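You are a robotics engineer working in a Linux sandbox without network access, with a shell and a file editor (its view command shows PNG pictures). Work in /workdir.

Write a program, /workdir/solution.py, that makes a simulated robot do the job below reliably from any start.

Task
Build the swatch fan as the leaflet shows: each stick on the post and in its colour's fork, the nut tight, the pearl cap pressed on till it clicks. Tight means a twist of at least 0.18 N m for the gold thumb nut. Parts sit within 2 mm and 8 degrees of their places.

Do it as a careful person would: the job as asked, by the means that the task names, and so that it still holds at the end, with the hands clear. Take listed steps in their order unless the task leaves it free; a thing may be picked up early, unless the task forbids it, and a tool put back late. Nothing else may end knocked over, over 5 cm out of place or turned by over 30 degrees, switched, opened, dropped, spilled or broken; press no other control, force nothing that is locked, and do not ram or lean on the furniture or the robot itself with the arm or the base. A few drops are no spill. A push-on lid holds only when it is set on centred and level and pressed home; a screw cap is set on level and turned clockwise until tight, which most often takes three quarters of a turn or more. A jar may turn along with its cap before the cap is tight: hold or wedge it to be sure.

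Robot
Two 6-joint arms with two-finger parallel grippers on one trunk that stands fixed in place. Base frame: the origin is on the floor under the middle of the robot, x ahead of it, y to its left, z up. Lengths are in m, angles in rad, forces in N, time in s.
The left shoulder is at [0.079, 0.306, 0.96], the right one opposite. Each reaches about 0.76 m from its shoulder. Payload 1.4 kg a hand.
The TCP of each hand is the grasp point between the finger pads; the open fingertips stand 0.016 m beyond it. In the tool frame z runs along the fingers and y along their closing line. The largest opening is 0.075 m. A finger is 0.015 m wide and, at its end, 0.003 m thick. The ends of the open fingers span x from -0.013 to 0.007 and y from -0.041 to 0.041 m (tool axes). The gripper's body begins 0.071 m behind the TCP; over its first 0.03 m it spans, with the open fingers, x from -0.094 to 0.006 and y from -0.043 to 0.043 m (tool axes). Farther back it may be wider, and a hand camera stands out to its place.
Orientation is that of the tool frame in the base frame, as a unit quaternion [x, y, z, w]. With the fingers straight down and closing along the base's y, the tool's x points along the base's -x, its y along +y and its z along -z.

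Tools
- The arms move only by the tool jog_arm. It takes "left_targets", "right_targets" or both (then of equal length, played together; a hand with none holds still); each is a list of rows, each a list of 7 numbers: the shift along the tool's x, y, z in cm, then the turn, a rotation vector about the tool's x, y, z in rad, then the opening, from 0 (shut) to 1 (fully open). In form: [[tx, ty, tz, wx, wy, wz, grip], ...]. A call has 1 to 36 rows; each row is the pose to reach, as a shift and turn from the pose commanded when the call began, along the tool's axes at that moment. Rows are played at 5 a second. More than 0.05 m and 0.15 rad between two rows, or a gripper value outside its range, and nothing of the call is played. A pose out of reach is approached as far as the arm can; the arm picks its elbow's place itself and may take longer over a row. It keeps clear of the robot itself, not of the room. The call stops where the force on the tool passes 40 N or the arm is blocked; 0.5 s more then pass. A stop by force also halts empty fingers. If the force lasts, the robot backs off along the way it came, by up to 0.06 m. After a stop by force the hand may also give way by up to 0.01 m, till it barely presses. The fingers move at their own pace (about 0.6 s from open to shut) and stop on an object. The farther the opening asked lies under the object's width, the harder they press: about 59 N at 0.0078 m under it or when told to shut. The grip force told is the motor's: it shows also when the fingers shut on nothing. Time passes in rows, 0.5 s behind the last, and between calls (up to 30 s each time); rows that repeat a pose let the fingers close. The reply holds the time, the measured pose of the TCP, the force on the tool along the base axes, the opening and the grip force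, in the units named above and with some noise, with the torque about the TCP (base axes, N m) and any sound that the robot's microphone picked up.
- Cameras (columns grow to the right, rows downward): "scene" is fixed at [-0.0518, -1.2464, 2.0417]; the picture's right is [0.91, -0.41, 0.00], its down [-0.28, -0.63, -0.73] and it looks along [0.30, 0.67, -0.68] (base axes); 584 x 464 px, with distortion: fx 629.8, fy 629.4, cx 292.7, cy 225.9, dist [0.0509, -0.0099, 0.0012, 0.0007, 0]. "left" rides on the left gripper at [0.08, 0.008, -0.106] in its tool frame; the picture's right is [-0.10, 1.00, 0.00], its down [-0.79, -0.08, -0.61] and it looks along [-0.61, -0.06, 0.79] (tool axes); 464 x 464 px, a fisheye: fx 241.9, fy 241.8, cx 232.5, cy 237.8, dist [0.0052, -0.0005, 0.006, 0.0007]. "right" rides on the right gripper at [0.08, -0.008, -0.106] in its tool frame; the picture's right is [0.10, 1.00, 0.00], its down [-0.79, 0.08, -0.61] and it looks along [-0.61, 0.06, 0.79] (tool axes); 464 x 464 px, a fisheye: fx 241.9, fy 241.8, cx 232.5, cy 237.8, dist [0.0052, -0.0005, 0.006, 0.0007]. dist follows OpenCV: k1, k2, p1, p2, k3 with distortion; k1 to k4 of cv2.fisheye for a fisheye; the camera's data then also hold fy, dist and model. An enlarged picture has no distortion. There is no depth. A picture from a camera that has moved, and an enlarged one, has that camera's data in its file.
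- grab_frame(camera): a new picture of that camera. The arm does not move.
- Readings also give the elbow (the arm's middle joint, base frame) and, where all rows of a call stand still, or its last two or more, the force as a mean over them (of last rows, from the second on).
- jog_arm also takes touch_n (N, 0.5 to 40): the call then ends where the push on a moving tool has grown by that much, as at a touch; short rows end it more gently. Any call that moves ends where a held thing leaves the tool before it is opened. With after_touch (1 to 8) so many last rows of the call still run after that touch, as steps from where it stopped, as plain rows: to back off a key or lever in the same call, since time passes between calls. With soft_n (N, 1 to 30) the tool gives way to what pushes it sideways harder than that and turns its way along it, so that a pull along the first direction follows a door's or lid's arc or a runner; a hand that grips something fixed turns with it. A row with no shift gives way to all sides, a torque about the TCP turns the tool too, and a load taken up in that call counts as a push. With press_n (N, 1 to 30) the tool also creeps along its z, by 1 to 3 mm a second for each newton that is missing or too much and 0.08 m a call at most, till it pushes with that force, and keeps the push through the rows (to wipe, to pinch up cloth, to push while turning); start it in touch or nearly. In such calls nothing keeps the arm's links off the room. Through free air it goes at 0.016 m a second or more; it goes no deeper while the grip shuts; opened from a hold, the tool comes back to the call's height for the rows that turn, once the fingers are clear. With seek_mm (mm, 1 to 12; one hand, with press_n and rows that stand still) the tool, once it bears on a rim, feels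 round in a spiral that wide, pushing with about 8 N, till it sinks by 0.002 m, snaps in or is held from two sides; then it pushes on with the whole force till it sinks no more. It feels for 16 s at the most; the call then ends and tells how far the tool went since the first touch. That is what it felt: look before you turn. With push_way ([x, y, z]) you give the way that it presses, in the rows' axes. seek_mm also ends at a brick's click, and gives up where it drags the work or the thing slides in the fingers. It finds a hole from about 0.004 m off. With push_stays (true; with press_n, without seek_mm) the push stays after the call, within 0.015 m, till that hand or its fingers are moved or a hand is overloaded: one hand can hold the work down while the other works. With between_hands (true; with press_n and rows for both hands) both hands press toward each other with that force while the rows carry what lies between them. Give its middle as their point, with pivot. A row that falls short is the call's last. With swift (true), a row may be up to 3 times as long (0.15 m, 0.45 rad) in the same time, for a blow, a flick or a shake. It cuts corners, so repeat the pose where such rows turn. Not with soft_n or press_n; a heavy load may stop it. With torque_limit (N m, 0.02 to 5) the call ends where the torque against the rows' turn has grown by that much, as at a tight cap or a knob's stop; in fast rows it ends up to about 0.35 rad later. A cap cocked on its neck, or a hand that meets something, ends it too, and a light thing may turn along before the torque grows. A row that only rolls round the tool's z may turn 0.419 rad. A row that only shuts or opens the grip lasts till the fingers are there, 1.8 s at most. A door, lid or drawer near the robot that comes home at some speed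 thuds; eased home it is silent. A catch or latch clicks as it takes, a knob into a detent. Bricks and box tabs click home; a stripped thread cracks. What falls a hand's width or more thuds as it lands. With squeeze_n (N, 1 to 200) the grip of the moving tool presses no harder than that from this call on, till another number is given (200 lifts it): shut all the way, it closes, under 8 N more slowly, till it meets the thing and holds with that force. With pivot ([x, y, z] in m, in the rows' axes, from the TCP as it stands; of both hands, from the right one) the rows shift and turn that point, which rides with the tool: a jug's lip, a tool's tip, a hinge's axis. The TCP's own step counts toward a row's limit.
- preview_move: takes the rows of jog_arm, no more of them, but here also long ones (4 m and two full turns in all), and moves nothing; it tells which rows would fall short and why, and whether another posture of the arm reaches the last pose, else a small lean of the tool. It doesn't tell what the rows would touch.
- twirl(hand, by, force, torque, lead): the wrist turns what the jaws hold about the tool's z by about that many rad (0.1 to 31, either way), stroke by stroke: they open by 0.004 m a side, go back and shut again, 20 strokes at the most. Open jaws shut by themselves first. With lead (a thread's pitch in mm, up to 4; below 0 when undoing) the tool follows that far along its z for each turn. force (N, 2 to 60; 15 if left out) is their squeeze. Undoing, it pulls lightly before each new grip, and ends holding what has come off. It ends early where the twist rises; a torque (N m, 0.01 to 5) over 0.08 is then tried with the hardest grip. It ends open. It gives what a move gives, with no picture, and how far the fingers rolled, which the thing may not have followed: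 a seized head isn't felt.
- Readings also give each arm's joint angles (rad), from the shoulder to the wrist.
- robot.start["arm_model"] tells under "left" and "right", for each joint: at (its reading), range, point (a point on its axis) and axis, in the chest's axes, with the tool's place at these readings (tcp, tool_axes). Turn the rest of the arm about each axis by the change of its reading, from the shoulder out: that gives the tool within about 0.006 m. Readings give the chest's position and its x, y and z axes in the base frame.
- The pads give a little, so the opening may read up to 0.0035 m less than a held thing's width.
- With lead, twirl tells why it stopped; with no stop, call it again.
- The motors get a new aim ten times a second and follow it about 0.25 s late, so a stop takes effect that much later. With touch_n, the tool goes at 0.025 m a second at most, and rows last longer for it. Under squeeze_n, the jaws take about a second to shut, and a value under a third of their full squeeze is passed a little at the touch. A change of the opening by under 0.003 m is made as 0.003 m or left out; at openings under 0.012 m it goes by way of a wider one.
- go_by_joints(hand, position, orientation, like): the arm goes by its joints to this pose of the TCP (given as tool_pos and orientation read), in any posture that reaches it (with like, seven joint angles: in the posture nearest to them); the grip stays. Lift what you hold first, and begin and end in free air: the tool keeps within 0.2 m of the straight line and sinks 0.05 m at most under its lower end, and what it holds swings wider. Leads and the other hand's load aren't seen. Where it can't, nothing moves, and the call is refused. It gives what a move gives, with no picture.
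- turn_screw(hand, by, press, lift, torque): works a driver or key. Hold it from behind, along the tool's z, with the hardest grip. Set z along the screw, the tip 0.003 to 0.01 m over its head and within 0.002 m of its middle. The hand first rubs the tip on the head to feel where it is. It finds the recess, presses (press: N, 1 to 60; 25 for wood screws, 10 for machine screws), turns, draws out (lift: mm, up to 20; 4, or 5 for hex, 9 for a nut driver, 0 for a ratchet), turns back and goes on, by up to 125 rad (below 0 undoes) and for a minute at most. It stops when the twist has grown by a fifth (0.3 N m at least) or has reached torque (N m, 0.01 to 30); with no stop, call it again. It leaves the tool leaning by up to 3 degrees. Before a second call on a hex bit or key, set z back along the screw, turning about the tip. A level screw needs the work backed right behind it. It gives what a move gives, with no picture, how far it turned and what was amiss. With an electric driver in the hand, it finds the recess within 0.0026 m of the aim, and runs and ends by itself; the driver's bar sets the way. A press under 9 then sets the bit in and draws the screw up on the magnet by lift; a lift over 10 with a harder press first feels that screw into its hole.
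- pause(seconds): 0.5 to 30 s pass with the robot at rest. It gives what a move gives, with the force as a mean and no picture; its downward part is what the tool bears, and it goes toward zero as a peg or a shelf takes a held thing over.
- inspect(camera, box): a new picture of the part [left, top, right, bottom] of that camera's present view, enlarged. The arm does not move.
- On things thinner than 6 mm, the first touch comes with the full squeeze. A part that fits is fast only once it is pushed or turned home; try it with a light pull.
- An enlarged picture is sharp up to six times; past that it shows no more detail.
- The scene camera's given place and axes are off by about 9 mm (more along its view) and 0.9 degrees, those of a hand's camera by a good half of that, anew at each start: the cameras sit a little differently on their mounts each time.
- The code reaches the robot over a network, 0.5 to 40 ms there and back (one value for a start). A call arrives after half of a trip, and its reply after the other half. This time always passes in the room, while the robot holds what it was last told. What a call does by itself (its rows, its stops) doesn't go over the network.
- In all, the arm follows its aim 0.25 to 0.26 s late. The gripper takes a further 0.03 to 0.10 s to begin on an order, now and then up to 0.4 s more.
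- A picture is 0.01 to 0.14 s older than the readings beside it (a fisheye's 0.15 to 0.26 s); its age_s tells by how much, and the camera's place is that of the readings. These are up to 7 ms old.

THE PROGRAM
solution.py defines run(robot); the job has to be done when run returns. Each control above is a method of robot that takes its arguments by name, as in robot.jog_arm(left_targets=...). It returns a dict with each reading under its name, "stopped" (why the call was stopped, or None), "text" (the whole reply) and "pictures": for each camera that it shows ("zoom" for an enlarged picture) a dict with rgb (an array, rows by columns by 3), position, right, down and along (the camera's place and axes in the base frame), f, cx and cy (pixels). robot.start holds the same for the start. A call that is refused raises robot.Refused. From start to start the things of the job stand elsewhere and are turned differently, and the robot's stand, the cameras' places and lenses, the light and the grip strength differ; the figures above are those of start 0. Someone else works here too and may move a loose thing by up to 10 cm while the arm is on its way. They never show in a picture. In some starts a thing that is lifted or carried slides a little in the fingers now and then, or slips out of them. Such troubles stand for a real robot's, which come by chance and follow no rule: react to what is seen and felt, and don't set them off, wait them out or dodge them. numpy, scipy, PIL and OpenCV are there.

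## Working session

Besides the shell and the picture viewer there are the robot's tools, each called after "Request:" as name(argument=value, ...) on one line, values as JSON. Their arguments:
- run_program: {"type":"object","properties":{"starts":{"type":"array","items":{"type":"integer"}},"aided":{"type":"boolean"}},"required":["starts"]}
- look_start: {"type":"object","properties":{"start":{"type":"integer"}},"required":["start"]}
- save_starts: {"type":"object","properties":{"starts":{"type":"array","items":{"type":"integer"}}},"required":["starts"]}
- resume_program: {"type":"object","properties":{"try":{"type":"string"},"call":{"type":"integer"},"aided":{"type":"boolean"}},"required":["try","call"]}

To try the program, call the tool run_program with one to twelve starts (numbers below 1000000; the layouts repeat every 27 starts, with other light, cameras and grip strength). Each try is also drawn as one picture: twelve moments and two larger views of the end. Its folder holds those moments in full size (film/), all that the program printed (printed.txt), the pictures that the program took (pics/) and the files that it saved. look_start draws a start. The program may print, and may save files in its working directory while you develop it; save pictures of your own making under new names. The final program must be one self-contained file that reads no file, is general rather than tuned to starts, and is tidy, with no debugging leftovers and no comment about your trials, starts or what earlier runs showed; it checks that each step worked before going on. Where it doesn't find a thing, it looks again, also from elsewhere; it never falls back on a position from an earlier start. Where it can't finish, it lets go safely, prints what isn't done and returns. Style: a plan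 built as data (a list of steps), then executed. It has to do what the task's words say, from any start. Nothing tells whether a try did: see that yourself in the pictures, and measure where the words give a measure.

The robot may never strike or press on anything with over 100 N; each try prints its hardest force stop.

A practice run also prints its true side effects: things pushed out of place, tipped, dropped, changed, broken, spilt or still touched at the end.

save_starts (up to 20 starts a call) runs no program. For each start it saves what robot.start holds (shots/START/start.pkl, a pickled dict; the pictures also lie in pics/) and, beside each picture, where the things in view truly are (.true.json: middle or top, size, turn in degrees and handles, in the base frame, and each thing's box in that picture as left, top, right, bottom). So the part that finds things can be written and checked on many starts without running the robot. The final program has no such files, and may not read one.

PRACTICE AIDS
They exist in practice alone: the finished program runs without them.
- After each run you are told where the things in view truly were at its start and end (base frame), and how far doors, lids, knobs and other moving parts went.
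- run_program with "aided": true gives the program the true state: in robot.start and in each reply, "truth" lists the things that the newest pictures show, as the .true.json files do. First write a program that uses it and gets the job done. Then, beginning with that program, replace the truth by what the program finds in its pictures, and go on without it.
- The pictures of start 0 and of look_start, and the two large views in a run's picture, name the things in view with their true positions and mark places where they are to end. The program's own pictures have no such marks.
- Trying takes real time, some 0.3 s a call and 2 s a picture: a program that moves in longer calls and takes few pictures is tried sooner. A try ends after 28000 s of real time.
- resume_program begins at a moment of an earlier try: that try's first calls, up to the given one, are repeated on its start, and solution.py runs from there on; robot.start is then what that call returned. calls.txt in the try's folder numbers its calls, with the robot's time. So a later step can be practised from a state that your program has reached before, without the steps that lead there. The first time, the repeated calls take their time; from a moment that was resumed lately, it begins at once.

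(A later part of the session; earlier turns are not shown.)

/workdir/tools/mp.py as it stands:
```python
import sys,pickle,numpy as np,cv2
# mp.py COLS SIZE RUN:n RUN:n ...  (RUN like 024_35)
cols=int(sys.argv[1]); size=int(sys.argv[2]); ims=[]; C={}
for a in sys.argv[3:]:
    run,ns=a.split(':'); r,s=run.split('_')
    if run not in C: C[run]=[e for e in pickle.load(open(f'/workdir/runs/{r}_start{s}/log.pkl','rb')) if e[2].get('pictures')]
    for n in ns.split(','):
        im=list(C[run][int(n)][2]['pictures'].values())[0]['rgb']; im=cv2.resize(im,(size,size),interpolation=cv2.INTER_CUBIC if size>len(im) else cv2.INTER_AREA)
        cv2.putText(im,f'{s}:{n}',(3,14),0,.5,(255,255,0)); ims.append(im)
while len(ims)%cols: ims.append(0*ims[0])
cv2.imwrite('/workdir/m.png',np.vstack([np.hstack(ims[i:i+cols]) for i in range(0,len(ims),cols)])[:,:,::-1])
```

```bash
cd /workdir; cat src/20_arm.py; cat src/50_parts.py
```

```text
# ---------------------------------------------------------------- arms

FULL_OPENING = 75 * MM
TIP = 16 * MM
TRAVEL = TABLE + 112 * MM
FINGERTIP = np.array([(-3, 0, 16), (7, 0, 16)]) * MM
HAND = np.vstack([grid([-94, -45, 6], [-43, 0, 43], [-71, -101]), grid([45, 80, 98], [-22, 22], [-88, -124])]) * MM
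SHAKE = np.array([0.006, 0.013, -0.013, 0.013, 0.013, 0.013])
LEAST_BEND, BENDING = 0.47, np.array([0, -0.58, 1, -0.42, 0, 0])


class Arm:
    """One arm with its hand and camera.  Poses given and taken are true ones.

    errors holds what calibration finds: six joint offsets, the sag of four
    joints per metre of lever, and the twist of the camera on its mount.
    """

    def __init__(self, robot, side):
        self.robot, self.side = robot, side
        self.sign = 1 if side == "left" else -1
        self.chain = Chain(robot.start, side)
        self.errors = np.zeros(16)
        self.bias = np.zeros(6)
        self.opening = FULL_OPENING
        self.take(robot.start)
        self.aim = self.joints
        self.given_mount = inv(self.chain.forward(self.joints)[0]) @ given_pose(robot.start["pictures"][side])
        self.mount = self.given_mount
        self.mount_weight = np.diag(1 / np.repeat([5 * MM, 0.5 * DEG], 3))
        self.gain = np.ones(3)
        self.heard = ""
        self.parked = self.adrift = False

    def take(self, reply):
        self.reply = reply
        place = reply[self.side + "_tool_pos"]
        angles = np.array(reply[self.side + "_joint angles"])[Chain.MOVING]
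        self.joints = self.chain.inverse(frame(self.chain.forward(angles)[0][:3, :3], place))[0]
        self.width = reply[self.side + "_gripper_width"]
        self.force = np.array(reply[self.side + "_ft_force"])
        self.twist = reply[self.side + "_wrist_torque"][2]

    def offsets(self, joints, errors):
        pose, jacobian = self.chain.forward(joints)
        middle = pose[..., :3, :3] @ [-0.04, 0, -0.1]
        lever = jacobian[..., 2, :] + np.cross(np.swapaxes(jacobian[..., 3:, :], -1, -2), middle[..., None, :])[..., 2]
        return errors[:6] + np.r_[0, errors[6:10], 0] * (lever - [0, 0.35, -0.3, 0, 0, 0])

    def tool_at(self, joints, errors=None):
        errors = self.errors if errors is None else errors
        return self.chain.forward(joints + self.offsets(joints, errors))[0]

    def camera_on_tool(self, errors=None):
        return twist((self.errors if errors is None else errors)[10:]) @ self.mount

    @property
    def pose(self):
        return self.tool_at(self.joints)

    @property
    def aimed(self):
        return self.tool_at(self.aim - self.bias)

    def solve(self, goals):
        """Motor angles for the goals, and the room left to the joints and the trunk (negative: out of reach)."""
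        joints, found = self.chain.inverse(goals)
        joints = joints - self.offsets(joints - self.offsets(joints, self.errors), self.errors)
        trunk = np.interp(goals[..., 2, 3] - self.chain.points[0, 2], [-0.16, 0.01], [0.122, 0.078])
        clear = carry(goals, HAND)[..., 0].min(-1) - self.chain.points[0, 0] - trunk
        return joints, np.where(found, np.minimum(self.chain.room(joints), 10 * clear), -1.0)

    def room(self, goals):
        return self.solve(goals)[1]

    def yaws(self, place):
        """The widest run of yaws with which the upright hand reaches a place and the air over it."""
        yaws = self.chain.bearing(place) + span(112, 4) * DEG
        poses = downward(place, yaws)
        runs = ndimage.label((self.room(poses) > 0.04) & (self.room(raised(poses, 35 * MM)) > 0.02))[0]
        return yaws[runs == 1 + np.bincount(runs, minlength=2)[1:].argmax()]

    def play(self, path, opening=None, **options):
        """Plays a path of motor angles, the elbow never quite stretched.  Returns why it was stopped, or None."""
        self.parked = False
        self.opening = self.opening if opening is None else opening
        grip = float(np.clip(self.opening / FULL_OPENING, 0, 1))
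        for first in range(0, len(path), 36):
            part = np.array(path[first:first + 36])
            part += np.maximum(LEAST_BEND - part[:, 2:3], 0) * BENDING
            steps = untwist(inv(self.chain.forward(self.aim)[0]) @ self.chain.forward(part)[0])
            rows = [row + [grip] for row in (steps * np.repeat([100, 1], 3)).tolist()]
            self.take(self.robot.jog_arm(**{self.side + "_targets": rows}, **options))
            self.aim = part[-1]
            self.heard += str(self.reply.get("heard", ""))
            stopped = self.reply["stopped"] or ("out of reach" if "out of reach" in self.reply["text"] else None)
            if stopped:
                self.anchor()
                return stopped
        return None

    def anchor(self):
        """Rows count from the last command, which a stop leaves unknown; this commands the present pose."""
        self.aim = self.joints
        pose = self.chain.forward(self.aim)[0]
        try:
            self.take(self.robot.go_by_joints(
                hand=self.side, position=pose[:3, 3].tolist(), like=list(self.reply[self.side + "_joint angles"]),
                orientation=Rotation.from_matrix(pose[:3, :3]).as_quat().tolist()))
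            self.adrift = False
        except self.robot.Refused:
            self.adrift = True

    def follow(self, goals):
        joints, room = self.solve(goals)
        if room.min() < -0.08:
            raise Trouble(f"the {self.side} arm does not reach there")
        return list(joints + self.bias)

    def line(self, goal, step=25 * MM, start=None):
        """The path along a straight line."""
        start = self.aimed if start is None else start
        way = gap(start, goal)
        count = int(max(norm(way[:3]) / step, norm(way[3:]) / min(0.12, 12 * step))) + 1
        parts = np.arange(1, count + 1)[:, None] / count * way
        return self.follow(frame(rot(parts[:, 3:]) @ start[:3, :3], start[:3, 3] + parts[:, :3]))

    def arc(self, goal):
        """The path on which all joints move evenly."""
        end = self.follow(goal[None])[0]
        poses = self.chain.forward(np.linspace(self.aim, end, 21))[0]
        steps = gap(poses[:-1], poses[1:])
        count = int(20 * max(norm(steps[:, :3]).max() / 0.04, norm(steps[:, 3:]).max() / 0.135)) + 1
        return list(np.linspace(self.aim, end, count + 1)[1:])

    @staticmethod
    def calmed(path):
        """The path with a dying tremble at its end, which works the joints' friction off."""
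        return path + [path[-1] + SHAKE * (1 - k / 8) * (-1) ** k for k in range(8)] + [path[-1]]

    def go(self, path, opening=None):
        """Plays a path no faster than the elbow and its neighbours can follow."""
        paced = [joints for start, end in zip([self.aim] + path, path)
                 for joints in np.linspace(start, end, int(np.abs(end - start)[:5].max() / 0.11) + 2)[1:]]
        stopped = self.play(paced, opening)
        if stopped:
            raise Trouble(f"the {self.side} arm was stopped: {stopped}")

    def move(self, goal, opening=None, step=25 * MM):
        path = self.line(goal, step)
        self.go(path + path[-1:], opening)

    def ease(self, goal, opening=None, step=4 * MM):
        """Moves toward the goal, trembling at the end; what is in the way is pressed lightly."""
        self.go(self.calmed(self.line(goal, step)), opening)

    def settle(self, goal, opening=None, step=12 * MM):
        """Moves to a goal in free air precisely, and learns from what it misses by."""
        self.ease(goal, opening, step)
        missed = np.clip(self.aim - self.bias - self.joints, -0.01, 0.01)
        self.bias = np.clip(self.bias + 0.25 * missed, -0.03, 0.03)

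    def grope(self, path, strength=1.0):
        """Plays a path with a steady tremble, so that what the hand holds slides and finds its way."""
        self.go([joints + strength * SHAKE * (-1) ** k for k, joints in enumerate(path)] + path[-1:])

    def rub(self, goal, way):
        """Moves to the goal and to and fro along the way, so that a ring that bears on a rim slips over it."""
        swings = np.array([0.5, 1, 1, 0.5, 0, -0.5, -1, -1, -0.5, 0])
        self.grope(self.line(goal, 3 * MM) + self.follow(frame(np.eye(3), np.outer(swings, way)) @ goal), 0.5)

    def insist(self, place):
        """Brings a loaded hand to the place, by aiming as far past it as the load calls for."""
        for _ in range(9):
            way = place - self.pose[:3, 3]
            if norm(way) < 2.5 * MM or norm(self.aimed[:3, 3] - place) > 45 * MM:
                return
            self.move(shift(*unit(way) * min(1.3 * norm(way), 8 * MM)) @ self.aimed, step=4 * MM)

    def above(self, pose):
        """The pose at travelling height, drawn in or pushed out as far as the arm's reach calls for."""
        ways = np.outer([0, -8, 8, -16, 16, -25, 25, -40, -60], MM * heading(self.chain.bearing(pose[:3, 3])))
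        poses = frame(np.eye(3), ways) @ raised(pose, max(TRAVEL - pose[2, 3], 0))
        return poses[np.argmax(self.room(poses) > 0.01)]

    def rise(self):
        """Up to travelling height, straight for as long as the arm can."""
        start = self.aimed
        if start[2, 3] < TRAVEL - 4 * MM:
            tops = frame(np.eye(3), np.outer(np.linspace(0, 1, 11), (0, 0, TRAVEL - start[2, 3]))) @ start
            top = tops[np.flatnonzero(self.room(tops) > 0).max(initial=0)]
            self.go(self.line(top) + self.line(self.above(top), start=top))

    def travel(self, goal, opening=None):
        """Up, over everything on the table, and down to the goal."""
        self.rise()
        if self.adrift:
            self.anchor()
        over = self.above(goal)
        path = self.arc(over) + self.line(goal, start=over)
        self.go(path + 2 * path[-1:], opening)

    def park(self):
        if not self.parked:
            self.travel(downward((0.27, 0.42 * self.sign, TABLE + 0.19), 0.3 * self.sign))
            self.parked = True

    def grip(self, opening):
        self.go([self.aim] * 3, opening)

    def look(self, at=None, size=None):
        """A picture; with a place and a size, an enlarged one of that much around it."""
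        if at is None:
            return View(self.robot.grab_frame(camera=self.side)["pictures"][self.side], self)
        lens = Lens(self.robot.start["pictures"][self.side])
        point = carry(inv(self.pose @ self.camera_on_tool()), at)
        half = np.clip(lens.focal[0] * size / 2 / norm(point), 39, 150)
        middle = np.clip(lens.project(point), half, lens.size - half)
        box = [int(v) for v in np.r_[middle - half, middle + half]]
        return View(self.robot.inspect(camera=self.side, box=box)["pictures"]["zoom"], self)


Sighting = namedtuple("Sighting", "arm joints seen weight key")


class Calibration:
    """Fits both arms' errors to sightings of things that lie level at a known height."""

    SPREAD = np.r_[np.full(6, 2.5 * DEG), np.full(4, 0.1)]
    PLAY = np.repeat([0.5 * MM, 0.1 * DEG], 3)

    def __init__(self, arms):
        self.arms, self.sightings, self.places = arms, [], {}

    def add(self, view, fit, key, height):
        """Sightings with the same key show a thing that has not moved in between."""
        spread = inv(fit.information + np.eye(6)) + np.diag(self.PLAY ** 2)
        weight = np.linalg.cholesky(inv(spread)).T
        self.sightings.append(Sighting(view.arm, view.joints, inv(view.camera) @ fit.pose, weight, key))
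        self.places.setdefault(key, levelled(fit.pose, height))

    def misfit(self, arm, sightings, errors):
        joints, seen, weight = (np.array([s[i] for s in sightings]) for i in (1, 2, 3))
        places = np.array([self.places[s.key] for s in sightings])
        off = untwist(inv(places) @ arm.tool_at(joints, errors) @ arm.camera_on_tool(errors) @ seen)
        return np.einsum("nij,nj->ni", weight, off)

    def solve(self, rounds=3):
        keys = {key: 32 + 3 * i for i, key in enumerate(self.places)}
        size = 32 + 3 * len(keys)
        for done in range(rounds):
            normal, slope = np.eye(size), np.zeros(size)
            for first, arm in zip((0, 16), self.arms):
                own = slice(first, first + 16)
                prior = np.diag(np.r_[1 / self.SPREAD, np.zeros(6)])
                prior[10:, 10:] = arm.mount_weight
                normal[own, own] += prior.T @ prior
                slope[own] += prior.T @ prior @ arm.errors
                mine = [s for s in self.sightings if s.arm is arm]
                if not mine:
                    continue
                misfit = self.misfit(arm, mine, arm.errors)
                rates = np.stack([self.misfit(arm, mine, arm.errors + nudge) - misfit
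                                  for nudge in 1e-6 * np.eye(16)], -1) * 1e6
                for sighting, off, rate in zip(mine, misfit, rates):
                    columns = np.r_[first:first + 16, keys[sighting.key]:keys[sighting.key] + 3]
                    rate = np.hstack([rate, -sighting.weight[:, [0, 1, 5]]])
                    trust = 1 / (1 + off @ off / 16) if done else 1.0
                    normal[np.ix_(columns, columns)] += trust * rate.T @ rate
                    slope[columns] += trust * rate.T @ off
            step = -np.linalg.solve(normal, slope)
            for first, arm in zip((0, 16), self.arms):
                arm.errors = arm.errors + step[first:first + 16]
            for key, first in keys.items():
                self.places[key] = self.places[key] @ turn("z", step[first + 2], (*step[first:first + 2], 0))


# ---------------------------------------------------------------- cover, nut and cap

class Part:
    """A turned part.  Its frame is in its middle, with z along its axis; the figures are given in mm.

    profile and faces hold radii and heights, bite is how far past the middle the fingertips are to go,
    and home is the height over the table at which its underside is to end.
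    """

    def __init__(self, name, colour, profile, faces, bore, bite, home):
        self.name, self.colour, self.bite, self.home = name, colour, bite * MM, home * MM
        self.radius, self.height = np.max(profile, 0) * MM
        middle = np.array([0, self.height / 2])
        self.profile, self.faces, self.bore = np.array(profile) * MM - middle, np.array(faces) * MM - middle, bore * MM
        self.hull = np.vstack([circle((0, 0, z), radius, 60, 0)[:, :3] for radius, z in self.profile])

    def fills(self, width):
        """Whether fingers that are so far apart hold this part."""
        return -4 * MM < width - 2 * self.radius < 1.5 * MM

    def model(self, eye):
        """The outline, and the rim and hole of the flat face that is in view."""
        sight = unit(eye)
        across = unit(np.cross(sight, (0.01, 0.002, 1)))
        flat = self.hull @ np.array([across, np.cross(sight, across)]).T / (1 - self.hull @ sight / norm(eye))[:, None]
        loop = cv2.convexHull((flat / MM).astype(np.float32), returnPoints=False)[:, 0]
        loop = np.r_[loop, loop[0]]
        walked = np.r_[0, np.cumsum(norm(np.diff(flat[loop], axis=0)))]
        points = np.stack([np.interp(np.linspace(0, walked[-1], 48, endpoint=False), walked, values)
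                           for values in self.hull[loop].T], -1)
        along = unit(np.roll(points, -1, 0) - np.roll(points, 1, 0))
        parts = [edges(points, unit(np.cross(along, sight)), along, 0)]
        for radius, z in self.faces:
            if np.sign(z) * unit(eye - (0, 0, z))[2] > 0.2:
                rim = circle((0, 0, z), radius, 40, 0, 0.7)
                parts += [rim[rim[:, 3:6] @ sight > 0.2], circle((0, 0, z), self.bore, 14, 0, 1.5)]
        return np.vstack(parts)


COVER = Part("hub cover", (140, 115, 108), profile=[(15.6, 0), (16, 0.4), (16, 7.6), (15.6, 8)],
             faces=[(15.6, 8), (15.6, 0)], bore=3, bite=2.5, home=44)
NUT = Part("thumb nut", (125, 95, 32), profile=[(8, 0), (13, 4.3), (13.3, 5.7), (13.3, 11.6), (12.6, 13)],
           faces=[(12.4, 13), (8, 0)], bore=2.85, bite=3.5, home=52)
CAP = Part("pearl cap", WHITE, profile=[(7.9, 0), (8.5, 0.6), (8.5, 12), (6.4, 16), (1, 18)],
           faces=[(7.7, 0)], bore=2.85, bite=6, home=67)


def pointing(axis, place):
    """A pose with its z along the axis."""
    lean = np.arccos(np.clip(axis[2], -1, 1))
    return frame(rot(lean * heading(np.arctan2(axis[1], axis[0]) + np.pi / 2)), place)


AXES = [rot(tilt * DEG * heading(angle))[:, 2] for tilt in range(0, 181, 18)
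        for angle in np.linspace(0, 2 * np.pi, max(1, int(19 * np.sin(tilt * DEG))), endpoint=False)]


def quality(view, part, fit):
    """The share of a fitted part's edges that the picture shows crisply.  Shading does not count."""
    found = visible_edges(view, part.model, fit.pose)
    if len(found) < 12:
        return 0.0
    points = carry(fit.pose, found[:, :3])
    pixels = view.pixels(points)
    normal = unit(view.pixels(points + 1e-4 * found[:, 6:9] @ fit.pose[:3, :3].T) - pixels)[:, ::-1] * [1, -1]
    step = max(0.25 * MM * view.lens.focal[0] / norm(view.eye - fit.pose[:3, 3]), 1)
    light = blur(np.log(view.image + 12), 0.6 * step)
    lines = sample(light, pixels[:, None] + step * np.arange(-4, 5)[:, None] * normal[:, None])
    crisp = norm(1.5 * (lines[:, 2:5] - lines[:, 4:7]) - 0.5 * (lines[:, :3] - lines[:, 6:])).max(1)
    return fit.support * np.average(np.clip((crisp - 0.02) / 0.06, 0, 1), weights=found[:, 12])


def merit(view, part, fit):
    """What speaks for a fit: the edges that are there less those that are not."""
    return (quality(view, part, fit) - 0.5) * visible_edges(view, part.model, fit.pose)[:, 12].sum()


def locate(view, part, pose, reach):
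    """The part, lying as in the pose, within so many mm of it: how much speaks for it, and where."""
    offsets = nudges(span(reach, 1))
    offsets[:, :3] = offsets[:, :3] @ pose[:3, :3]
    pose, share = search(view, part.model, pose, offsets, 0.8 * MM)
    return (share - 0.55) * visible_edges(view, part.model, pose)[:, 12].sum(), pose


def find_part(views, part, places, reach):
    """The part near a place given for each view, however it lies: a fit for each view."""
    tries = [[locate(view, part, pointing(axis, place), reach) for view, place in zip(views, places)]
             for axis in AXES if part is not COVER or axis[2] > 0]
    tries.sort(key=lambda found: -sum(score for score, _ in found))
    upward = [found for found in tries[6:] if found[0][1][2, 2] > 0.9]
    results = [[refine(view, part.model, pose, spread(8, 8, 15, 1), 1.5 * MM)
                for view, (_, pose) in zip(views, found)] for found in tries[:6] + upward[:2]]
    return max(results, key=lambda fits: sum(merit(view, part, fit) for view, fit in zip(views, fits))
               - 30 * norm(fits[0].pose[:3, 2] - fits[-1].pose[:3, 2]))


def fit_part(view, part, pose, reach, slack=(1.5, 2)):
    """The part, sought up to so many mm from a pose; slack is the doubt in height (mm) and level (degrees)."""
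    pose = locate(view, part, pose, reach)[1]
    return refine(view, part.model, pose, spread(8, *slack, 1), 1.5 * MM)


def is_part(view, part, fit, least=0.55):
    points = carry(fit.pose, 0.6 * part.hull[::7])
    colours = sample(blur(view.image, 2), view.pixels(points))
    return quality(view, part, fit) > least and (part is COVER or np.mean(likeness(colours, part.colour)) > 0.25)


def sighted_from(views, fits):
    """The pose on which fits in several views agree; each tells little of the depth."""
    weights = [np.eye(3) - 0.95 * np.outer(*[unit(view.eye - fit.pose[:3, 3])] * 2) for view, fit in zip(views, fits)]
    place = np.linalg.solve(sum(weights), sum(weight @ fit.pose[:3, 3] for weight, fit in zip(weights, fits)))
    return pointing(unit(sum(fit.pose[:3, 2] for fit in fits)), place)


def round_spots(view, part, area, count):
    """Places in the picture with a round outline of the part's size and about its colour, best first."""
    points = area.points(TABLE + 6 * MM + part.height / 2)
    shown = view.sees(points)
    middles = view.pixels(points[shown])
    radii = (1.04 * part.radius * view.lens.focal[0] / norm(points[shown] - view.eye))[:, None, None]
    light = blur(np.log(view.image + 12), 0.8)
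    slopes = [cv2.Sobel(light, -1, *order, scale=1 / 8) for order in ((1, 0), (0, 1))]
    ways = heading(np.arange(20) * np.pi / 10)[:, :2]
    rim = 0
    for way in ways:
        across, along = (norm(slopes[0] * x + slopes[1] * y) for x, y in (way, (way[1], -way[0])))
        edge = np.clip((across - along) / 0.05, -0.5, 1).astype(np.float32)
        rim = rim + sample(edge, middles[:, None] + radii * np.outer([0.92, 1.0, 1.1], way)).max(1) / len(ways)
    inner = sample(blur(view.image, 1.0), middles[:, None] + 0.55 * radii * ways[::2])
    score = np.zeros(shown.shape)
    score[shown] = rim * (0.4 + 0.6 * likeness(inner, part.colour).mean(1))
    return [(np.r_[place, points[0, 0, 2]], score[cell]) for place, cell in area.peaks(score, count, 18 * MM)]


def footing(views, part, pose, yaws):
    """For each yaw of the hand, from 0 to 1: how uneven or high it is where the fingers would come down."""
    low = carry(pose, part.hull)[:, 2].min()
    spots = grid(span(10, 1) * MM, np.multiply.outer([-1, 1], part.radius + np.arange(2, 11) * MM).ravel(), [0])
    points = carry(turn("z", yaws, (*pose[:2, 3], low + 3 * MM)), spots)
    costs, seen = 0, 0
    for view in views:
        scale = MM * view.lens.focal[0] / norm(view.eye - pose[:3, 3])
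        light = np.log(view.image + 12)
        fine = blur(light, 0.35 * scale)
        slope = np.hypot(*(norm(cv2.Sobel(fine - blur(light, 1.2 * scale), -1, *order)) for order in ((1, 0), (0, 1))))
        cost = cv2.dilate(np.clip(slope * scale / 8 / 0.06 - 0.5, 0, 1).astype(np.float32), np.ones((7, 7)))
        if low < TABLE + 4 * MM:
            cost = np.maximum(cost, np.clip(fine[..., 0] - fine[..., 2] - 0.2, 0, 0.2) / 0.2)
        own = np.zeros(cost.shape, np.float32)
        cv2.fillConvexPoly(own, cv2.convexHull(view.pixels(carry(pose, 1.12 * part.hull)).astype(np.int32)), 1)
        shown = view.sees(points) & (sample(own, view.pixels(points)) < 0.5)
        costs, seen = costs + shown * sample(cost, view.pixels(points)), seen + shown
    return costs.sum(1) / np.maximum(seen.sum(1), 1)
```

```bash
cd /workdir; python3 tools/mp.py 3 464 030_138:162,163,165,168,169,170; cat src/40_models.py
```

```text
# ---------------------------------------------------------------- the kit

NAMES = ["red", "orange", "yellow", "green", "teal", "blue", "purple", "pink", "white", "black"]
COLOURS = np.array([[175, 30, 45], [222, 108, 40], [212, 182, 35], [55, 147, 65], [40, 142, 135],
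                    [45, 82, 175], [105, 46, 150], [213, 112, 153], [212, 212, 212], [30, 30, 33]], float)
WHITE = np.full(3, 205.0)
PLATE = np.array([92.0, 92.0, 102.0])
BRIGHTER = np.array([50.0, 55.0, 65.0])

STAND_RADIUS = 102 * MM
PLATE_TOP = 10 * MM
COLLAR_TOP = 22 * MM
SLEEVE_TOP, SLEEVE_RADIUS = 44 * MM, 5.4 * MM
PIN_TOP, PIN_RADIUS = 76 * MM, 2.5 * MM
THREAD_TOP = 57 * MM
PRONG = 5 * MM
FORKS = (189 - 22 * np.arange(10)) * DEG
STICK_THICK = 2 * MM
STICK_WIDE = 11 * MM
STICK_ENDS = (-10 * MM, 124 * MM)
STICK_MIDDLE = np.array([57, 0, 0]) * MM
STICK_HELD = np.array([61, 0, 0]) * MM
STICK_BEARS = np.array([(0, 0, 0), (91, 0, 0)]) * MM
ON_RAILS = TABLE + 22 * MM


def seat(number):
    """A stick's place on the stand.  Its frame is on its top, amid the ring, with x toward the nail."""
    return turn("z", FORKS[number], (0, 0, COLLAR_TOP + STICK_THICK * (number + 1)))


def finger_model(width):
    """The outline of both fingers' ends, in the tool's frame."""
    dark, pad, parts = np.full(3, -70.0), width / 2 / MM, []
    for side in (-1, 1):
        parts.append(straight((7, side * (pad + 3.1), 14), (7, side * (pad + 6.2), -6), 14, (0, side, 0), dark))
        parts.append(straight((7, side * (pad + 1.3), 15.9), (7, side * (pad + 2.2), 15.9), 4, (0, 0, 1), dark, 2))
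    return lambda eye: np.vstack(parts)


def stick_edges(number, eye, contrast=BRIGHTER):
    """A stick's outline and stripe."""
    ring, hole = circle((0, 0, 0), 9.6 * MM, 32, contrast), circle((0, 0, 0), 5.8 * MM, 20, contrast)
    hole[:, 3:6] *= -1
    parts = [ring[ring[:, 3] < 0.7], hole]
    plain = NAMES[number] == "white"
    for side in (-1, 1):
        end = 92 if plain else 27
        parts.append(straight((12, side * 5.5, 0), (end, side * 5.5, 0), (end - 7) // 3, (0, side, 0), contrast))
    outline = np.vstack(parts)
    sight = unit(eye - outline[:, :3])
    wall = (sight * outline[:, 3:6]).sum(1)
    outline[wall > 0, 2] -= STICK_THICK * 0.6
    outline[:, 12] *= np.where(wall > 0.25, 0.3, 1)
    parts = [outline]
    if not plain:
        paint = COLOURS[number] - WHITE
        parts += [straight((33, side * 4.1, 0), (91, side * 4.1, 0), 16, (0, side, 0), paint, 0.6) for side in (-1, 1)]
        parts += [straight((x, -2.5, 0), (x, 2.5, 0), 5, (way, 0, 0), paint) for x, way in ((30, -1), (93.3, 1))]
    return np.vstack(parts)


def behind_stick(points, eye, pose):
    return behind(points, eye, pose, STICK_ENDS, 7.5 * MM) | behind(points, eye, pose, (-11 * MM, 11 * MM), 11 * MM)


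def behind_post(points, eye):
    """Which points, given on the stand, its post hides from the eye."""
    way = eye - points
    nearest = -(points * way)[:, :2].sum(1) / (way[:, :2] ** 2).sum(1)
    hidden = np.zeros(len(points), bool)
    for radius, top in ((SLEEVE_RADIUS, SLEEVE_TOP), (PIN_RADIUS, PIN_TOP)):
        part = np.clip(nearest, 0, np.maximum((top - points[:, 2]) / way[:, 2], 0))
        hidden |= (points[:, 2] < top) & (norm((points + part[:, None] * way)[:, :2]) < radius + 0.5 * MM)
    return hidden


def stick_over_stand(number, on_stand):
    """A stick with this pose on the stand, where it may show against anything, less what the post hides."""
    def model(eye):
        found = stick_edges(number, eye, 0)
        return found[~behind_post(carry(on_stand, found[:, :3]), carry(on_stand, eye))]

    return model


def stick_blobs(number):
    """A stick as a coarse search sees it: a bar with a ring."""
    ring = circle((0, 0, 0), 10.5 * MM, 16, BRIGHTER)
    parts = [ring[ring[:, 3] < 0.7], circle((0, 0, 0), 5.5 * MM, 8, -BRIGHTER)]
    paint = BRIGHTER if NAMES[number] == "white" else COLOURS[number] - 0.7 * GREY
    for side in (-1, 1):
        parts.append(straight((13, side * 5.5, 0), (26, side * 5.5, 0), 3, (0, side, 0), BRIGHTER))
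        parts.append(straight((36, side * 5, 0), (88, side * 5, 0), 8, (0, side, 0), paint))
    if NAMES[number] != "white":
        parts.append(straight((30, -2, 0), (30, 2, 0), 4, (-1, 0, 0), COLOURS[number] - WHITE))
    return lambda eye: np.vstack(parts)


def plate_edges():
    """The dots and the lettering."""
    top, ink = PLATE_TOP / MM, WHITE - PLATE
    parts = [circle(72 * MM * heading(angle) + (0, 0, PLATE_TOP), 5 * MM, 14, colour - PLATE)
             for angle, colour in zip(FORKS, COLOURS)]
    for x, way in ((-38.8, -1), (-36.9, 1), (-32.2, -1), (-27.2, 1), (-23.7, -1), (17.6, 1), (21.5, -1)):
        parts.append(straight((x, -61, top), (x, -63, top), 3, (way, 0, 0), ink))
    for x in (-34.5, -6, 19, 28, 35.5):
        for y, way in ((-57.7, 1), (-66.3, -1)):
            parts.append(straight((x - 1, y, top), (x + 1, y, top), 2, (0, way, 0), ink))
    return np.vstack(parts)


def stand_model(laid, held=None, coarse=False):
    """The stand with so many sticks on it; held is the pose, on the stand, of a stick that hides some of it."""
    rim = circle((0, 0, PLATE_TOP - 1.5 * MM), STAND_RADIUS + 0.2 * MM, 100, PLATE - GREY, 0.6)
    bare = np.vstack([plate_edges()[:140] if coarse else plate_edges(), rim])
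    covers = [seat(number) for number in range(laid)] + ([] if held is None else [held])

    def model(eye):
        parts = [bare]
        for number in range(laid):
            part = placed(seat(number), stick_blobs(number)(eye) if coarse
                          else stick_edges(number, carry(inv(seat(number)), eye)))
            part[:, 12] *= 0.5 if coarse else 0.05
            parts.append(part[norm(part[:, :2]) > 28 * MM])
        found = np.vstack(parts)
        hidden = ((eye - found[:, :3])[:, :2] * found[:, 3:5]).sum(1) > 20 * MM
        hidden &= norm(found[:, :2]) > STAND_RADIUS - MM
        hidden |= behind_post(found[:, :3], eye)
        for pose in covers:
            hidden |= behind_stick(found[:, :3], eye, pose)
        for number in range(10):
            for drop in (-2 * MM, 5 * MM, 11 * MM):
                hidden |= (found[:, 2] < COLLAR_TOP) & behind(
                    found[:, :3], eye, raised(seat(number), -drop), (85 * MM, 98 * MM), 11 * MM)
        return found[~hidden]

    return model


def likeness(image, colour):
    """How much each pixel has this colour, whatever the shade that it lies in."""
    seen, wanted = np.log(image + 12), np.log(np.asarray(colour) + 12)
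    tint, wanted_tint = seen - seen.mean(-1, keepdims=True), wanted - wanted.mean()
    light = seen.mean(-1) - wanted.mean()
    strength = norm(wanted_tint)
    if strength < 0.15:
        lit = (light + 0.9) / 0.2 if wanted.mean() > 5 else (0.65 - light) / 0.3
        return np.clip(lit, 0, 1) * np.exp(-(norm(tint) / 0.25) ** 2)
    along = tint @ wanted_tint / strength ** 2
    across = norm(tint - along[..., None] * wanted_tint)
    return np.clip((along - 0.45) / 0.25, 0, 1) * np.exp(-(across / (0.08 + 0.17 * strength)) ** 2 - light ** 2)


def pale_lines(image, cells):
    """How much each pixel belongs to something white that is narrower than so many cells."""
    light = np.log(image.min(-1) + 12).astype(np.float32)
    proud = cv2.morphologyEx(light, cv2.MORPH_TOPHAT, cv2.getStructuringElement(cv2.MORPH_ELLIPSE, (cells, cells)))
    return np.clip((proud - 0.05) / 0.15, 0, 1) * likeness(image, WHITE)


WORK_X, WORK_Y = (0.26, 0.76), (-0.62, 0.62)


def stand_guesses(view):
    """Places in the picture that hold a grey disc of the stand's size, darker and bluer than what is around it."""
    area = Area(WORK_X, WORK_Y, 5 * MM)
    image, shown = view.plan_view(area, TABLE + PLATE_TOP)
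    light = blur(np.log(image + 12), 0.8)
    pale = np.where(shown, 2 * light[..., 0] - light[..., 2], np.nan)
    ways = heading(np.arange(0, 360, 15) * DEG)[:, :2] / area.cell
    inside, outside = (np.array([ndimage.shift(pale, -radius * way, order=0, cval=np.nan) for way in ways])
                       for radius in (STAND_RADIUS - 10 * MM, STAND_RADIUS + 11 * MM))
    steps = np.clip((outside - inside) / 0.3, -0.5, 1)
    rim = np.nansum(steps, 0) / np.maximum(np.isfinite(steps).sum(0), 14)
    grey = np.exp(-((light.mean(-1) - np.log(PLATE[0] + 12)) / 0.4) ** 2 - (light.std(-1) / 0.14) ** 2)
    disc = np.hypot(*area.kernel_points(0.095)) < 0.095
    score = rim * (1 + correlate(grey * shown, disc) / np.maximum(correlate(shown, disc), 0.6 * disc.sum())) / 2
    return [place for place, cell in area.peaks(score, 3, 0.05) if score[cell] > 0.25]


def stick_guesses(view, number, count=5):
    """Poses in the picture that look like this stick, best first, with their scores."""
    area = Area(WORK_X, (max(view.eye[1] - 0.33, WORK_Y[0]), min(view.eye[1] + 0.33, WORK_Y[1])), 2.5 * MM)
    image, shown = view.plan_view(area, ON_RAILS - 5 * MM)
    white = pale_lines(image, 9) * shown
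    paint = white if NAMES[number] == "white" else likeness(image, COLOURS[number]) * shown
    xs, ys = area.kernel_points(0.075)
    angles, scores = np.arange(0, 360, 6) * DEG, []
    for angle in angles:
        along = xs * np.cos(angle) + ys * np.sin(angle) + STICK_MIDDLE[0]
        across = np.abs(ys * np.cos(angle) - xs * np.sin(angle))
        ring = np.hypot(along, across)
        stripe, flank = ((along > 0.033) & (along < 0.12) & (across >= a) & (across < b)
                         for a, b in ((0, 0.004), (0.01, 0.016)))
        neck = ((ring > 0.0065) & (ring < 0.0095)) | ((along > 0.007) & (along < 0.027) & (across < 0.004))
        beside = (ring < 0.004) | ((along > -0.016) & (along < 0.027) & (ring > 0.013) & (across < 0.016)
                                   & ((across > 0.009) | (along < 0)))
        painted = correlate(paint, stripe / stripe.sum() - flank / flank.sum())
        ringed = correlate(white, neck / neck.sum() - beside / beside.sum())
        scores.append(np.maximum(painted, 0) * (0.25 + np.clip(ringed, -0.2, 0.75)))
    scores = np.array(scores)
    return [(turn("z", angles[scores[:, i, j].argmax()], (*place, ON_RAILS - 5 * MM)) @ shift(*-STICK_MIDDLE),
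             scores[:, i, j].max()) for place, (i, j) in area.peaks(scores.max(0), count, 0.025)]


def fit_stand(view, pose, laid, reach, held=None, slack=(1.5, 0.3)):
    """The stand, sought up to so many mm from a pose; slack is the doubt in height (mm) and level (degrees)."""
    def model(coarse):
        return stand_model(laid, None if held is None else inv(pose) @ held, coarse)

    pose = levelled(pose, TABLE)
    if reach > 3:
        heights = span(2 * slack[0], 6) if slack[0] > 3 else [0]
        for offsets, depth in ((nudges(span(reach, max(2, reach / 6)), heights, span(0.7 * reach, 2)), 3 * MM),
                               (nudges(span(3, 1), span(3, 3), span(2, 1)), 2 * MM),
                               (nudges(span(1, 1), [0], np.add.outer(span(44, 22), span(1, 1)).ravel()), 2 * MM)):
            pose = search(view, model(True), pose, offsets, depth, most=200)[0]
    return refine(view, model(False), pose, spread(10, *slack, 6), 2.5 * MM, levelled(pose, TABLE))


def find_stand(view, laid, slack, near=(), held=None):
    """The stand anywhere in the picture, or None; near holds likely places."""
    for place in [*near, *stand_guesses(view)]:
        offsets = nudges(span(20, 4), span(slack[0], 12), np.arange(0, 360, 4))
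        pose = search(view, stand_model(laid, coarse=True), shift(*place, TABLE), offsets, 3 * MM)[0]
        fit = fit_stand(view, pose, laid, 10, held, slack)
        if is_stand(fit, laid):
            return fit
    return None


def is_stand(fit, laid):
    return fit.support > 0.68 - 0.016 * laid and fit.count > 55


def fit_stick(view, number, pose, reach, slack=(2, 1), stand=None):
    """A stick, sought up to so many mm from a pose; slack is the doubt in height (mm) and level (degrees)."""
    expected = pose
    if reach > 2:
        heights = span(1.5 * slack[0], 5)
        middle = shift(*STICK_MIDDLE)
        for offsets, depth in ((nudges(span(reach, 2), heights, span(min(reach, 12), 2)), 2.2 * MM),
                               (nudges(span(2, 1), span(slack[0] / 2, 2.5), span(2, 1)), 1.5 * MM)):
            pose = search(view, stick_blobs(number), pose, untwist(middle @ twist(offsets) @ inv(middle)), depth)[0]
        expected = raised(pose, expected[2, 3] - pose[2, 3])
    model = partial(stick_edges, number) if stand is None else stick_over_stand(number, inv(stand) @ pose)
    return refine(view, model, pose, spread(10, *slack, 8), 1.8 * MM, expected)


def fit_lying(view, number, pose, stand):
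    """A stick that lies about as in the pose, or leans because one of its ends has caught on something."""
    fit = fit_stick(view, number, pose, 8, (3, 1), stand)
    if fit.support > 0.9:
        return fit
    leaning = [fit_stick(view, number, fit.pose @ turn("y", lean * DEG), 8, (3, 4), stand) for lean in (-8, 10)]
    return max([fit] + leaning, key=lambda one: one.support + 0.12 * (one is fit))


def follow_stick(view, number, pose, stand):
    """A held stick: about where it is thought to be, unless it clearly has swung or slid in the fingers."""
    model = stick_over_stand(number, inv(stand) @ pose)
    fit = refine(view, model, pose, spread(2, 0.5, 0.3, 2), 1.8 * MM)
    swings = turn("y", np.array([-7, -3.5, 3.5, 7]) * DEG, STICK_HELD) @ shift(*-STICK_HELD)
    others = [refine(view, model, pose @ swing, spread(2, 1.2, 1.2, 2), 1.8 * MM) for swing in swings]
    if fit.support < 0.72:
        others += [fit_stick(view, number, pose, 4, (2, 4), stand), fit_stick(view, number, pose, 16, (6, 8), stand)]
    return max([fit] + [other for other in others if is_stick(other, count=20)],
               key=lambda one: agreement(view, model, one.pose) + 0.12 * (one is fit))


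def hue(colour, white):
    """A colour as it compares with a white in the same light."""
    light = np.log(colour + 12) - np.log(white + 12)
    mean = light.mean(-1, keepdims=True)
    return np.concatenate([(light - mean) / np.hypot(norm(light - mean), 0.25)[..., None], 0.7 * mean], -1)


def has_colour(view, number, pose):
    """Whether a stick's stripe is more like this stick's than like any other's."""
    colours = []
    for xs in (np.arange(34, 70, 2), np.arange(13, 27, 2)):
        points = carry(pose, grid(xs, [-1, 0, 1], [0]) * MM)
        points = points[view.sees(points)]
        if len(points) < 6:
            return False
        colours.append(np.median(sample(view.image, view.pixels(points)), 0))
    return norm(hue(COLOURS, WHITE) - hue(*colours)).argmin() == number


def is_stick(fit, support=0.66, count=40):
    return fit.support > support and fit.count > count


def find_stick(views, number):
    """This stick anywhere in the pictures: the view and the fit, or None."""
    guesses = [(score, view, pose) for view in views for pose, score in stick_guesses(view, number) if score > 0.1]
    found = []
    for score, view, pose in sorted(guesses, key=lambda guess: -guess[0]):
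        fit = fit_stick(view, number, pose, 10, (12, 3))
        if is_stick(fit) and has_colour(view, number, fit.pose) and (NAMES[number] != "white" or fit.support > 0.84):
            found.append((view, fit))
            if fit.support > 0.84 and fit.count > 70:
                return view, fit
    return max(found, key=lambda pair: pair[1].support * pair[1].count ** 0.3, default=None)


def table_front(views):
    """The x of the table's front edge."""
    area = Area((0.15, 0.42), (-0.2, 0.2), 3 * MM)
    steps, seen = 0, 0
    for view in views:
        image, shown = view.plan_view(area, TABLE)
        shown = ndimage.binary_erosion(shown, iterations=3, border_value=1)
        steps = steps + shown * ndimage.gaussian_filter1d(np.log(image[..., 0] + 12), 2, axis=0, order=1)
        seen = seen + shown
    return area.xs[np.median(steps / np.maximum(seen, 1), axis=1).argmax()]


def clutter(views, stand, front, laid):
    """The points of the table, but for the stand, on which something lies."""
    area = Area((front + 0.02, 0.8), (-0.45, 0.45), 3 * MM)
    points = area.points(TABLE + 4 * MM)
    seen, bare = np.zeros(points.shape[:2]), np.zeros(points.shape[:2])
    for view in views:
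        image, shown = view.plan_view(area, TABLE + 4 * MM)
        wide = 0.13 if laid else 0.112
        for height, radius in ((0, 0.116), (0.025, wide), (0.047, wide), (0.065, 0.015), (0.08, 0.015)):
            crossing = points + (view.eye - points) * height / (view.eye[2] - TABLE)
            shown &= norm(crossing[..., :2] - stand[:2, 3]) > radius
        light = blur(np.log(image + 12), 0.8)
        tinted = norm(light - light.mean(-1, keepdims=True)) > 0.13
        rough = np.abs(light.mean(-1) - blur(light.mean(-1), 3)) > 0.085
        shown = ndimage.binary_erosion(shown, iterations=2)
        seen += shown
        bare += shown & ~ndimage.binary_dilation(tinted | rough)
    covered = ndimage.binary_opening(bare < 0.25 * seen, np.ones((4, 4)))
    return points[ndimage.binary_erosion(covered)][:, :2]
```

View /workdir/m.png

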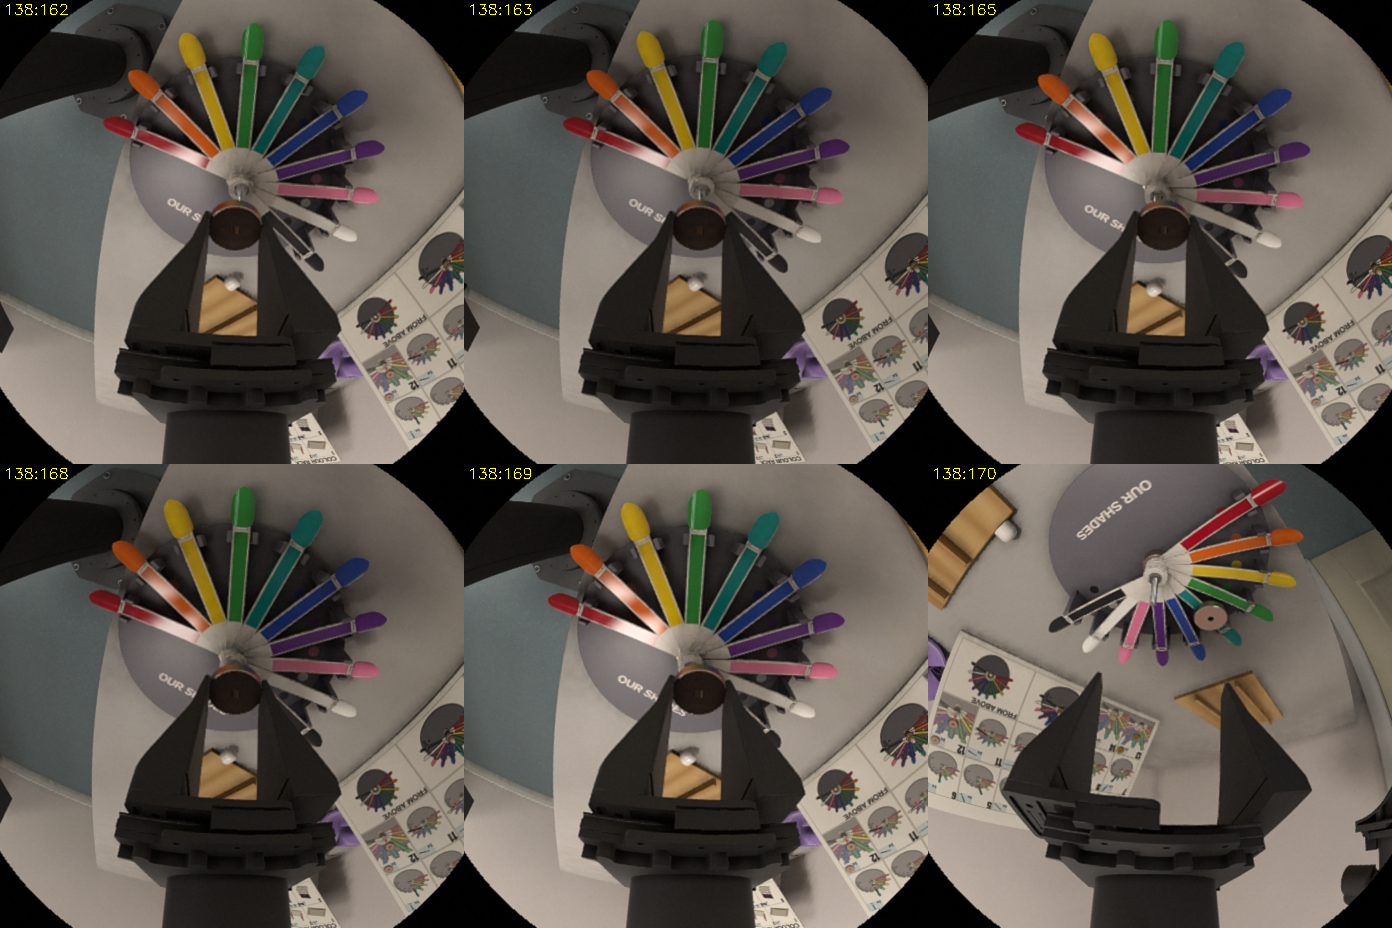

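```bash
cd /workdir; cat tools/truth.py; cat src/90_dev.py; cat dev/lib.py | head -60
```

```text
import sys,pickle,numpy as np
run,word=sys.argv[1:3]; a,b=(int(sys.argv[3]),int(sys.argv[4])) if len(sys.argv)>4 else (0,10**9)
L=pickle.load(open(f'/workdir/runs/{run}/log.pkl','rb')); n=-1; last=None
for i,(nm,kw,r) in enumerate(L):
    if r.get('pictures'): n+=1
    for t in r.get('truth',[]):
        if word in t['name'] and a<=i<=b and r.get('pictures'):
            s=(np.round(np.array(t['centre'])*1e3,1).tolist(),{k:v for k,v in t.items() if k in('tilt','turn','yaw','turn_deg')})
            if s!=last: print(f'[{i}/{n}]',t['name'],*s)
            last=s


# ---- dev tail
import pickle, traceback, glob, io, os, time as _time
np.set_printoptions(precision=2, suppress=True, linewidth=220)
_OUT = open('out.txt', 'w'); _LOG = []; _STATE = {}
class _P(pickle.Pickler):
    def persistent_id(s, o):
        if isinstance(o, type) and globals().get(o.__name__) is o and o.__module__ == Job.__module__: return o.__name__
        if isinstance(o, _Rec): return '_robot'
        if isinstance(o, Part): return next(k for k in ('COVER', 'NUT', 'CAP') if globals()[k] is o)
class _U(pickle.Unpickler):
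    def persistent_load(s, n): return _STATE['robot'] if n == '_robot' else globals()[n]
def note(*a):
    n = sum(1 for e in _LOG if e[2].get('pictures'))
    if isinstance(a[0], str) and a[0] == 'TROUBLE': print(*a)
    if isinstance(a[0], str) and a[0] == 'DONE':
        job = a[2]; a = a[:2]
        last = _LOG[-1][2]
        with open(f'snap_{len(_LOG) - 1 + _STATE.get("base", 0):04d}.pkl', 'wb') as f:
            _P(f).dump((job, a[1], _STATE['robot'].start, len(_LOG) - 1 + _STATE.get('base', 0), _STATE.get('reading')))
    _OUT.write(f'[{len(_LOG) - 1}/{n - 1}] ' + ' '.join(('%.4g' % x if isinstance(x, float) else str(x)) for x in a) + '\n'); _OUT.flush()
class _Rec:
    def __init__(s, robot): s._r = robot; s.start = robot.start; s.Refused = robot.Refused; _LOG.append(('start', {}, robot.start))
    def __getattr__(s, name):
        def call(**kw):
            try: r = getattr(s._r, name)(**kw)
            except s.Refused as e:
                note('REFUSED', name, e); _LOG.append((name, kw, {'refused': str(e)})); raise
            _LOG.append((name, kw, r))
            x = [l for l in r.get('text', '').split('\n') if not l.startswith(('left_', 'right_', 'chest', 'time:')) and 'joints allow' not in l and l.strip()]
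            if name not in ('grab_frame', 'inspect') and (x or r.get('stopped')): note('   >>', name, r.get('stopped') or '', ' | '.join(x)[:500])
            return r
        return call
_run, _Job, _plan = run, Job, plan
def run(robot):
    global plan
    rec = _STATE['robot'] = _Rec(robot); t0 = _time.time()
    try:
        if os.path.exists('/workdir/dev/resume.txt') and robot.start.get('time', 1) > 0.5:
            job, done, start, base, _ = _U(open(open('/workdir/dev/resume.txt').read().strip(), 'rb')).load()
            rec.start = start; _STATE['base'] = base; _STATE['resumed'] = job
            fresh = Job(rec)
            for k, v in fresh.__dict__.items(): job.__dict__.setdefault(k, v)
            for a, b in zip(job.arms, fresh.arms):
                for k, v in b.__dict__.items(): a.__dict__.setdefault(k, v)
            def plan(j):
                j.__dict__ = job.__dict__
                steps = _plan(j)
                return steps[[s[0] for s in steps].index(done) + 1:]
        if os.path.exists('/workdir/dev/hook.py'): exec(open('/workdir/dev/hook.py').read(), globals())
        _run(rec)
    except Exception:
        note(traceback.format_exc()); print(traceback.format_exc()[-300:])
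    finally:
        note('END real', _time.time() - t0, 'cpu', _time.process_time())
        pickle.dump(_LOG, open('log.pkl', 'wb'))
import glob,pickle,json,sys,time,os
exec(compile(''.join(open(f).read() for f in sorted(glob.glob('/workdir/src/[1-8]*.py'))),'all','exec'))
np.set_printoptions(precision=3,suppress=True,linewidth=200)
class Fake:
    def __init__(s,start): s.start=start
def overlay(view,model,pose,scale=2,masked=True,im=None,col=(0,255,0)):
    if im is None: im=cv2.resize(np.clip(view.image,0,255).astype(np.uint8),None,fx=scale,fy=scale,interpolation=cv2.INTER_CUBIC)
    E=visible_edges(view,model,pose,masked)
    for p in view.pixels(carry(pose,E[:,:3])): cv2.circle(im,tuple(np.round(((p+.5)*scale-.5)*8).astype(int)),6,col,-1,cv2.LINE_AA,3)
    return im
def show(ims,cols=3,name='/workdir/m.png'):
    h=max(i.shape[0] for i in ims); w=max(i.shape[1] for i in ims); ims=[np.pad(i,((0,h-i.shape[0]),(0,w-i.shape[1]),(0,0))) for i in ims]
    while len(ims)%cols: ims.append(0*ims[0])
    cv2.imwrite(name,np.vstack([np.hstack(ims[i:i+cols]) for i in range(0,len(ims),cols)])[:,:,::-1])
def label(im,t): cv2.putText(im,str(t),(3,14),0,.5,(255,255,0),1,cv2.LINE_AA); return im
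def note(*a): print(*a)
class Done(BaseException): pass
class Replay:
    """Answers calls from a recorded run, in order; raises Done at the given call or where the calls differ."""
    class Refused(Exception): pass
    def __init__(s,run,until=10**9):
        s.log=pickle.load(open(f'/workdir/runs/{run}/log.pkl','rb')); s.start=s.log[0][2]; s.i=0; s.until=until
    def __getattr__(s,name):
        def call(**kw):
            s.i+=1
            if s.i>s.until or s.i>=len(s.log) or s.log[s.i][0]!=name: raise Done(f'{s.i} {name}')
            if 'refused' in s.log[s.i][2]: raise s.Refused(s.log[s.i][2]['refused'])
            return s.log[s.i][2]
        return call
def replay(name,until=10**9,quiet=True,own=True):
    """Runs the run's own solution.py on its log; returns its namespace and the frames' locals at the stop."""
    src=open(f'/workdir/runs/{name}/solution.py').read().split('# ---- dev tail')[0]; ns={'note':(lambda *a:None) if quiet else print,'__name__':'sol'}
    if own: exec(compile(src,'sol','exec'),ns)
    else: ns=globals(); ns['note']=(lambda *a:None) if quiet else print
    try: ns['run'](Replay(name,until))
    except BaseException as e:
        tb=e.__traceback__; loc={}
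        if not isinstance(e,Done): import traceback; traceback.print_exc()
        while tb: loc[tb.tb_frame.f_code.co_name]=dict(tb.tb_frame.f_locals); tb=tb.tb_next
        return ns,loc
    return ns,{}
class _Un(pickle.Unpickler):
    def persistent_load(s,n): return None if n=='_robot' else globals()[n]
    def find_class(s,m,n): return globals()[n] if n in ('Sighting','Load','Fit') else super().find_class(m,n)
def snap(path): return _Un(open(glob.glob('/workdir/runs/'+path)[0],'rb')).load()[0]
def views_of(run,arm):
    """All pictures of that arm in a run, as Views under the arm's calibration: {picture number: (view, truth)}"""
    out={}; n=-1
    for name,kw,r in pickle.load(open(f'/workdir/runs/{run}/log.pkl','rb')):
        if arm.side+'_tool_pos' in r: arm.take(r)
        if r.get('pictures'):
            n+=1
            if kw.get('camera')==arm.side: out[n]=(View(list(r['pictures'].values())[0],arm),{t['name']:t for t in r.get('truth',[])})
    return out
class Run:
    def __init__(s,name):
        s.name=name; s.log=pickle.load(open(f'/workdir/runs/{name}/log.pkl','rb')); s.rec=pickle.load(open(f'/workdir/runs/{name}/rec.pkl','rb')); s.arms={k:Arm(Fake(s.log[0][2]),k) for k in('left','right')}
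        s.picno={}; n=-1
        for i,e in enumerate(s.log):
            if e[2].get('pictures'): n+=1; s.picno[i]=n
```

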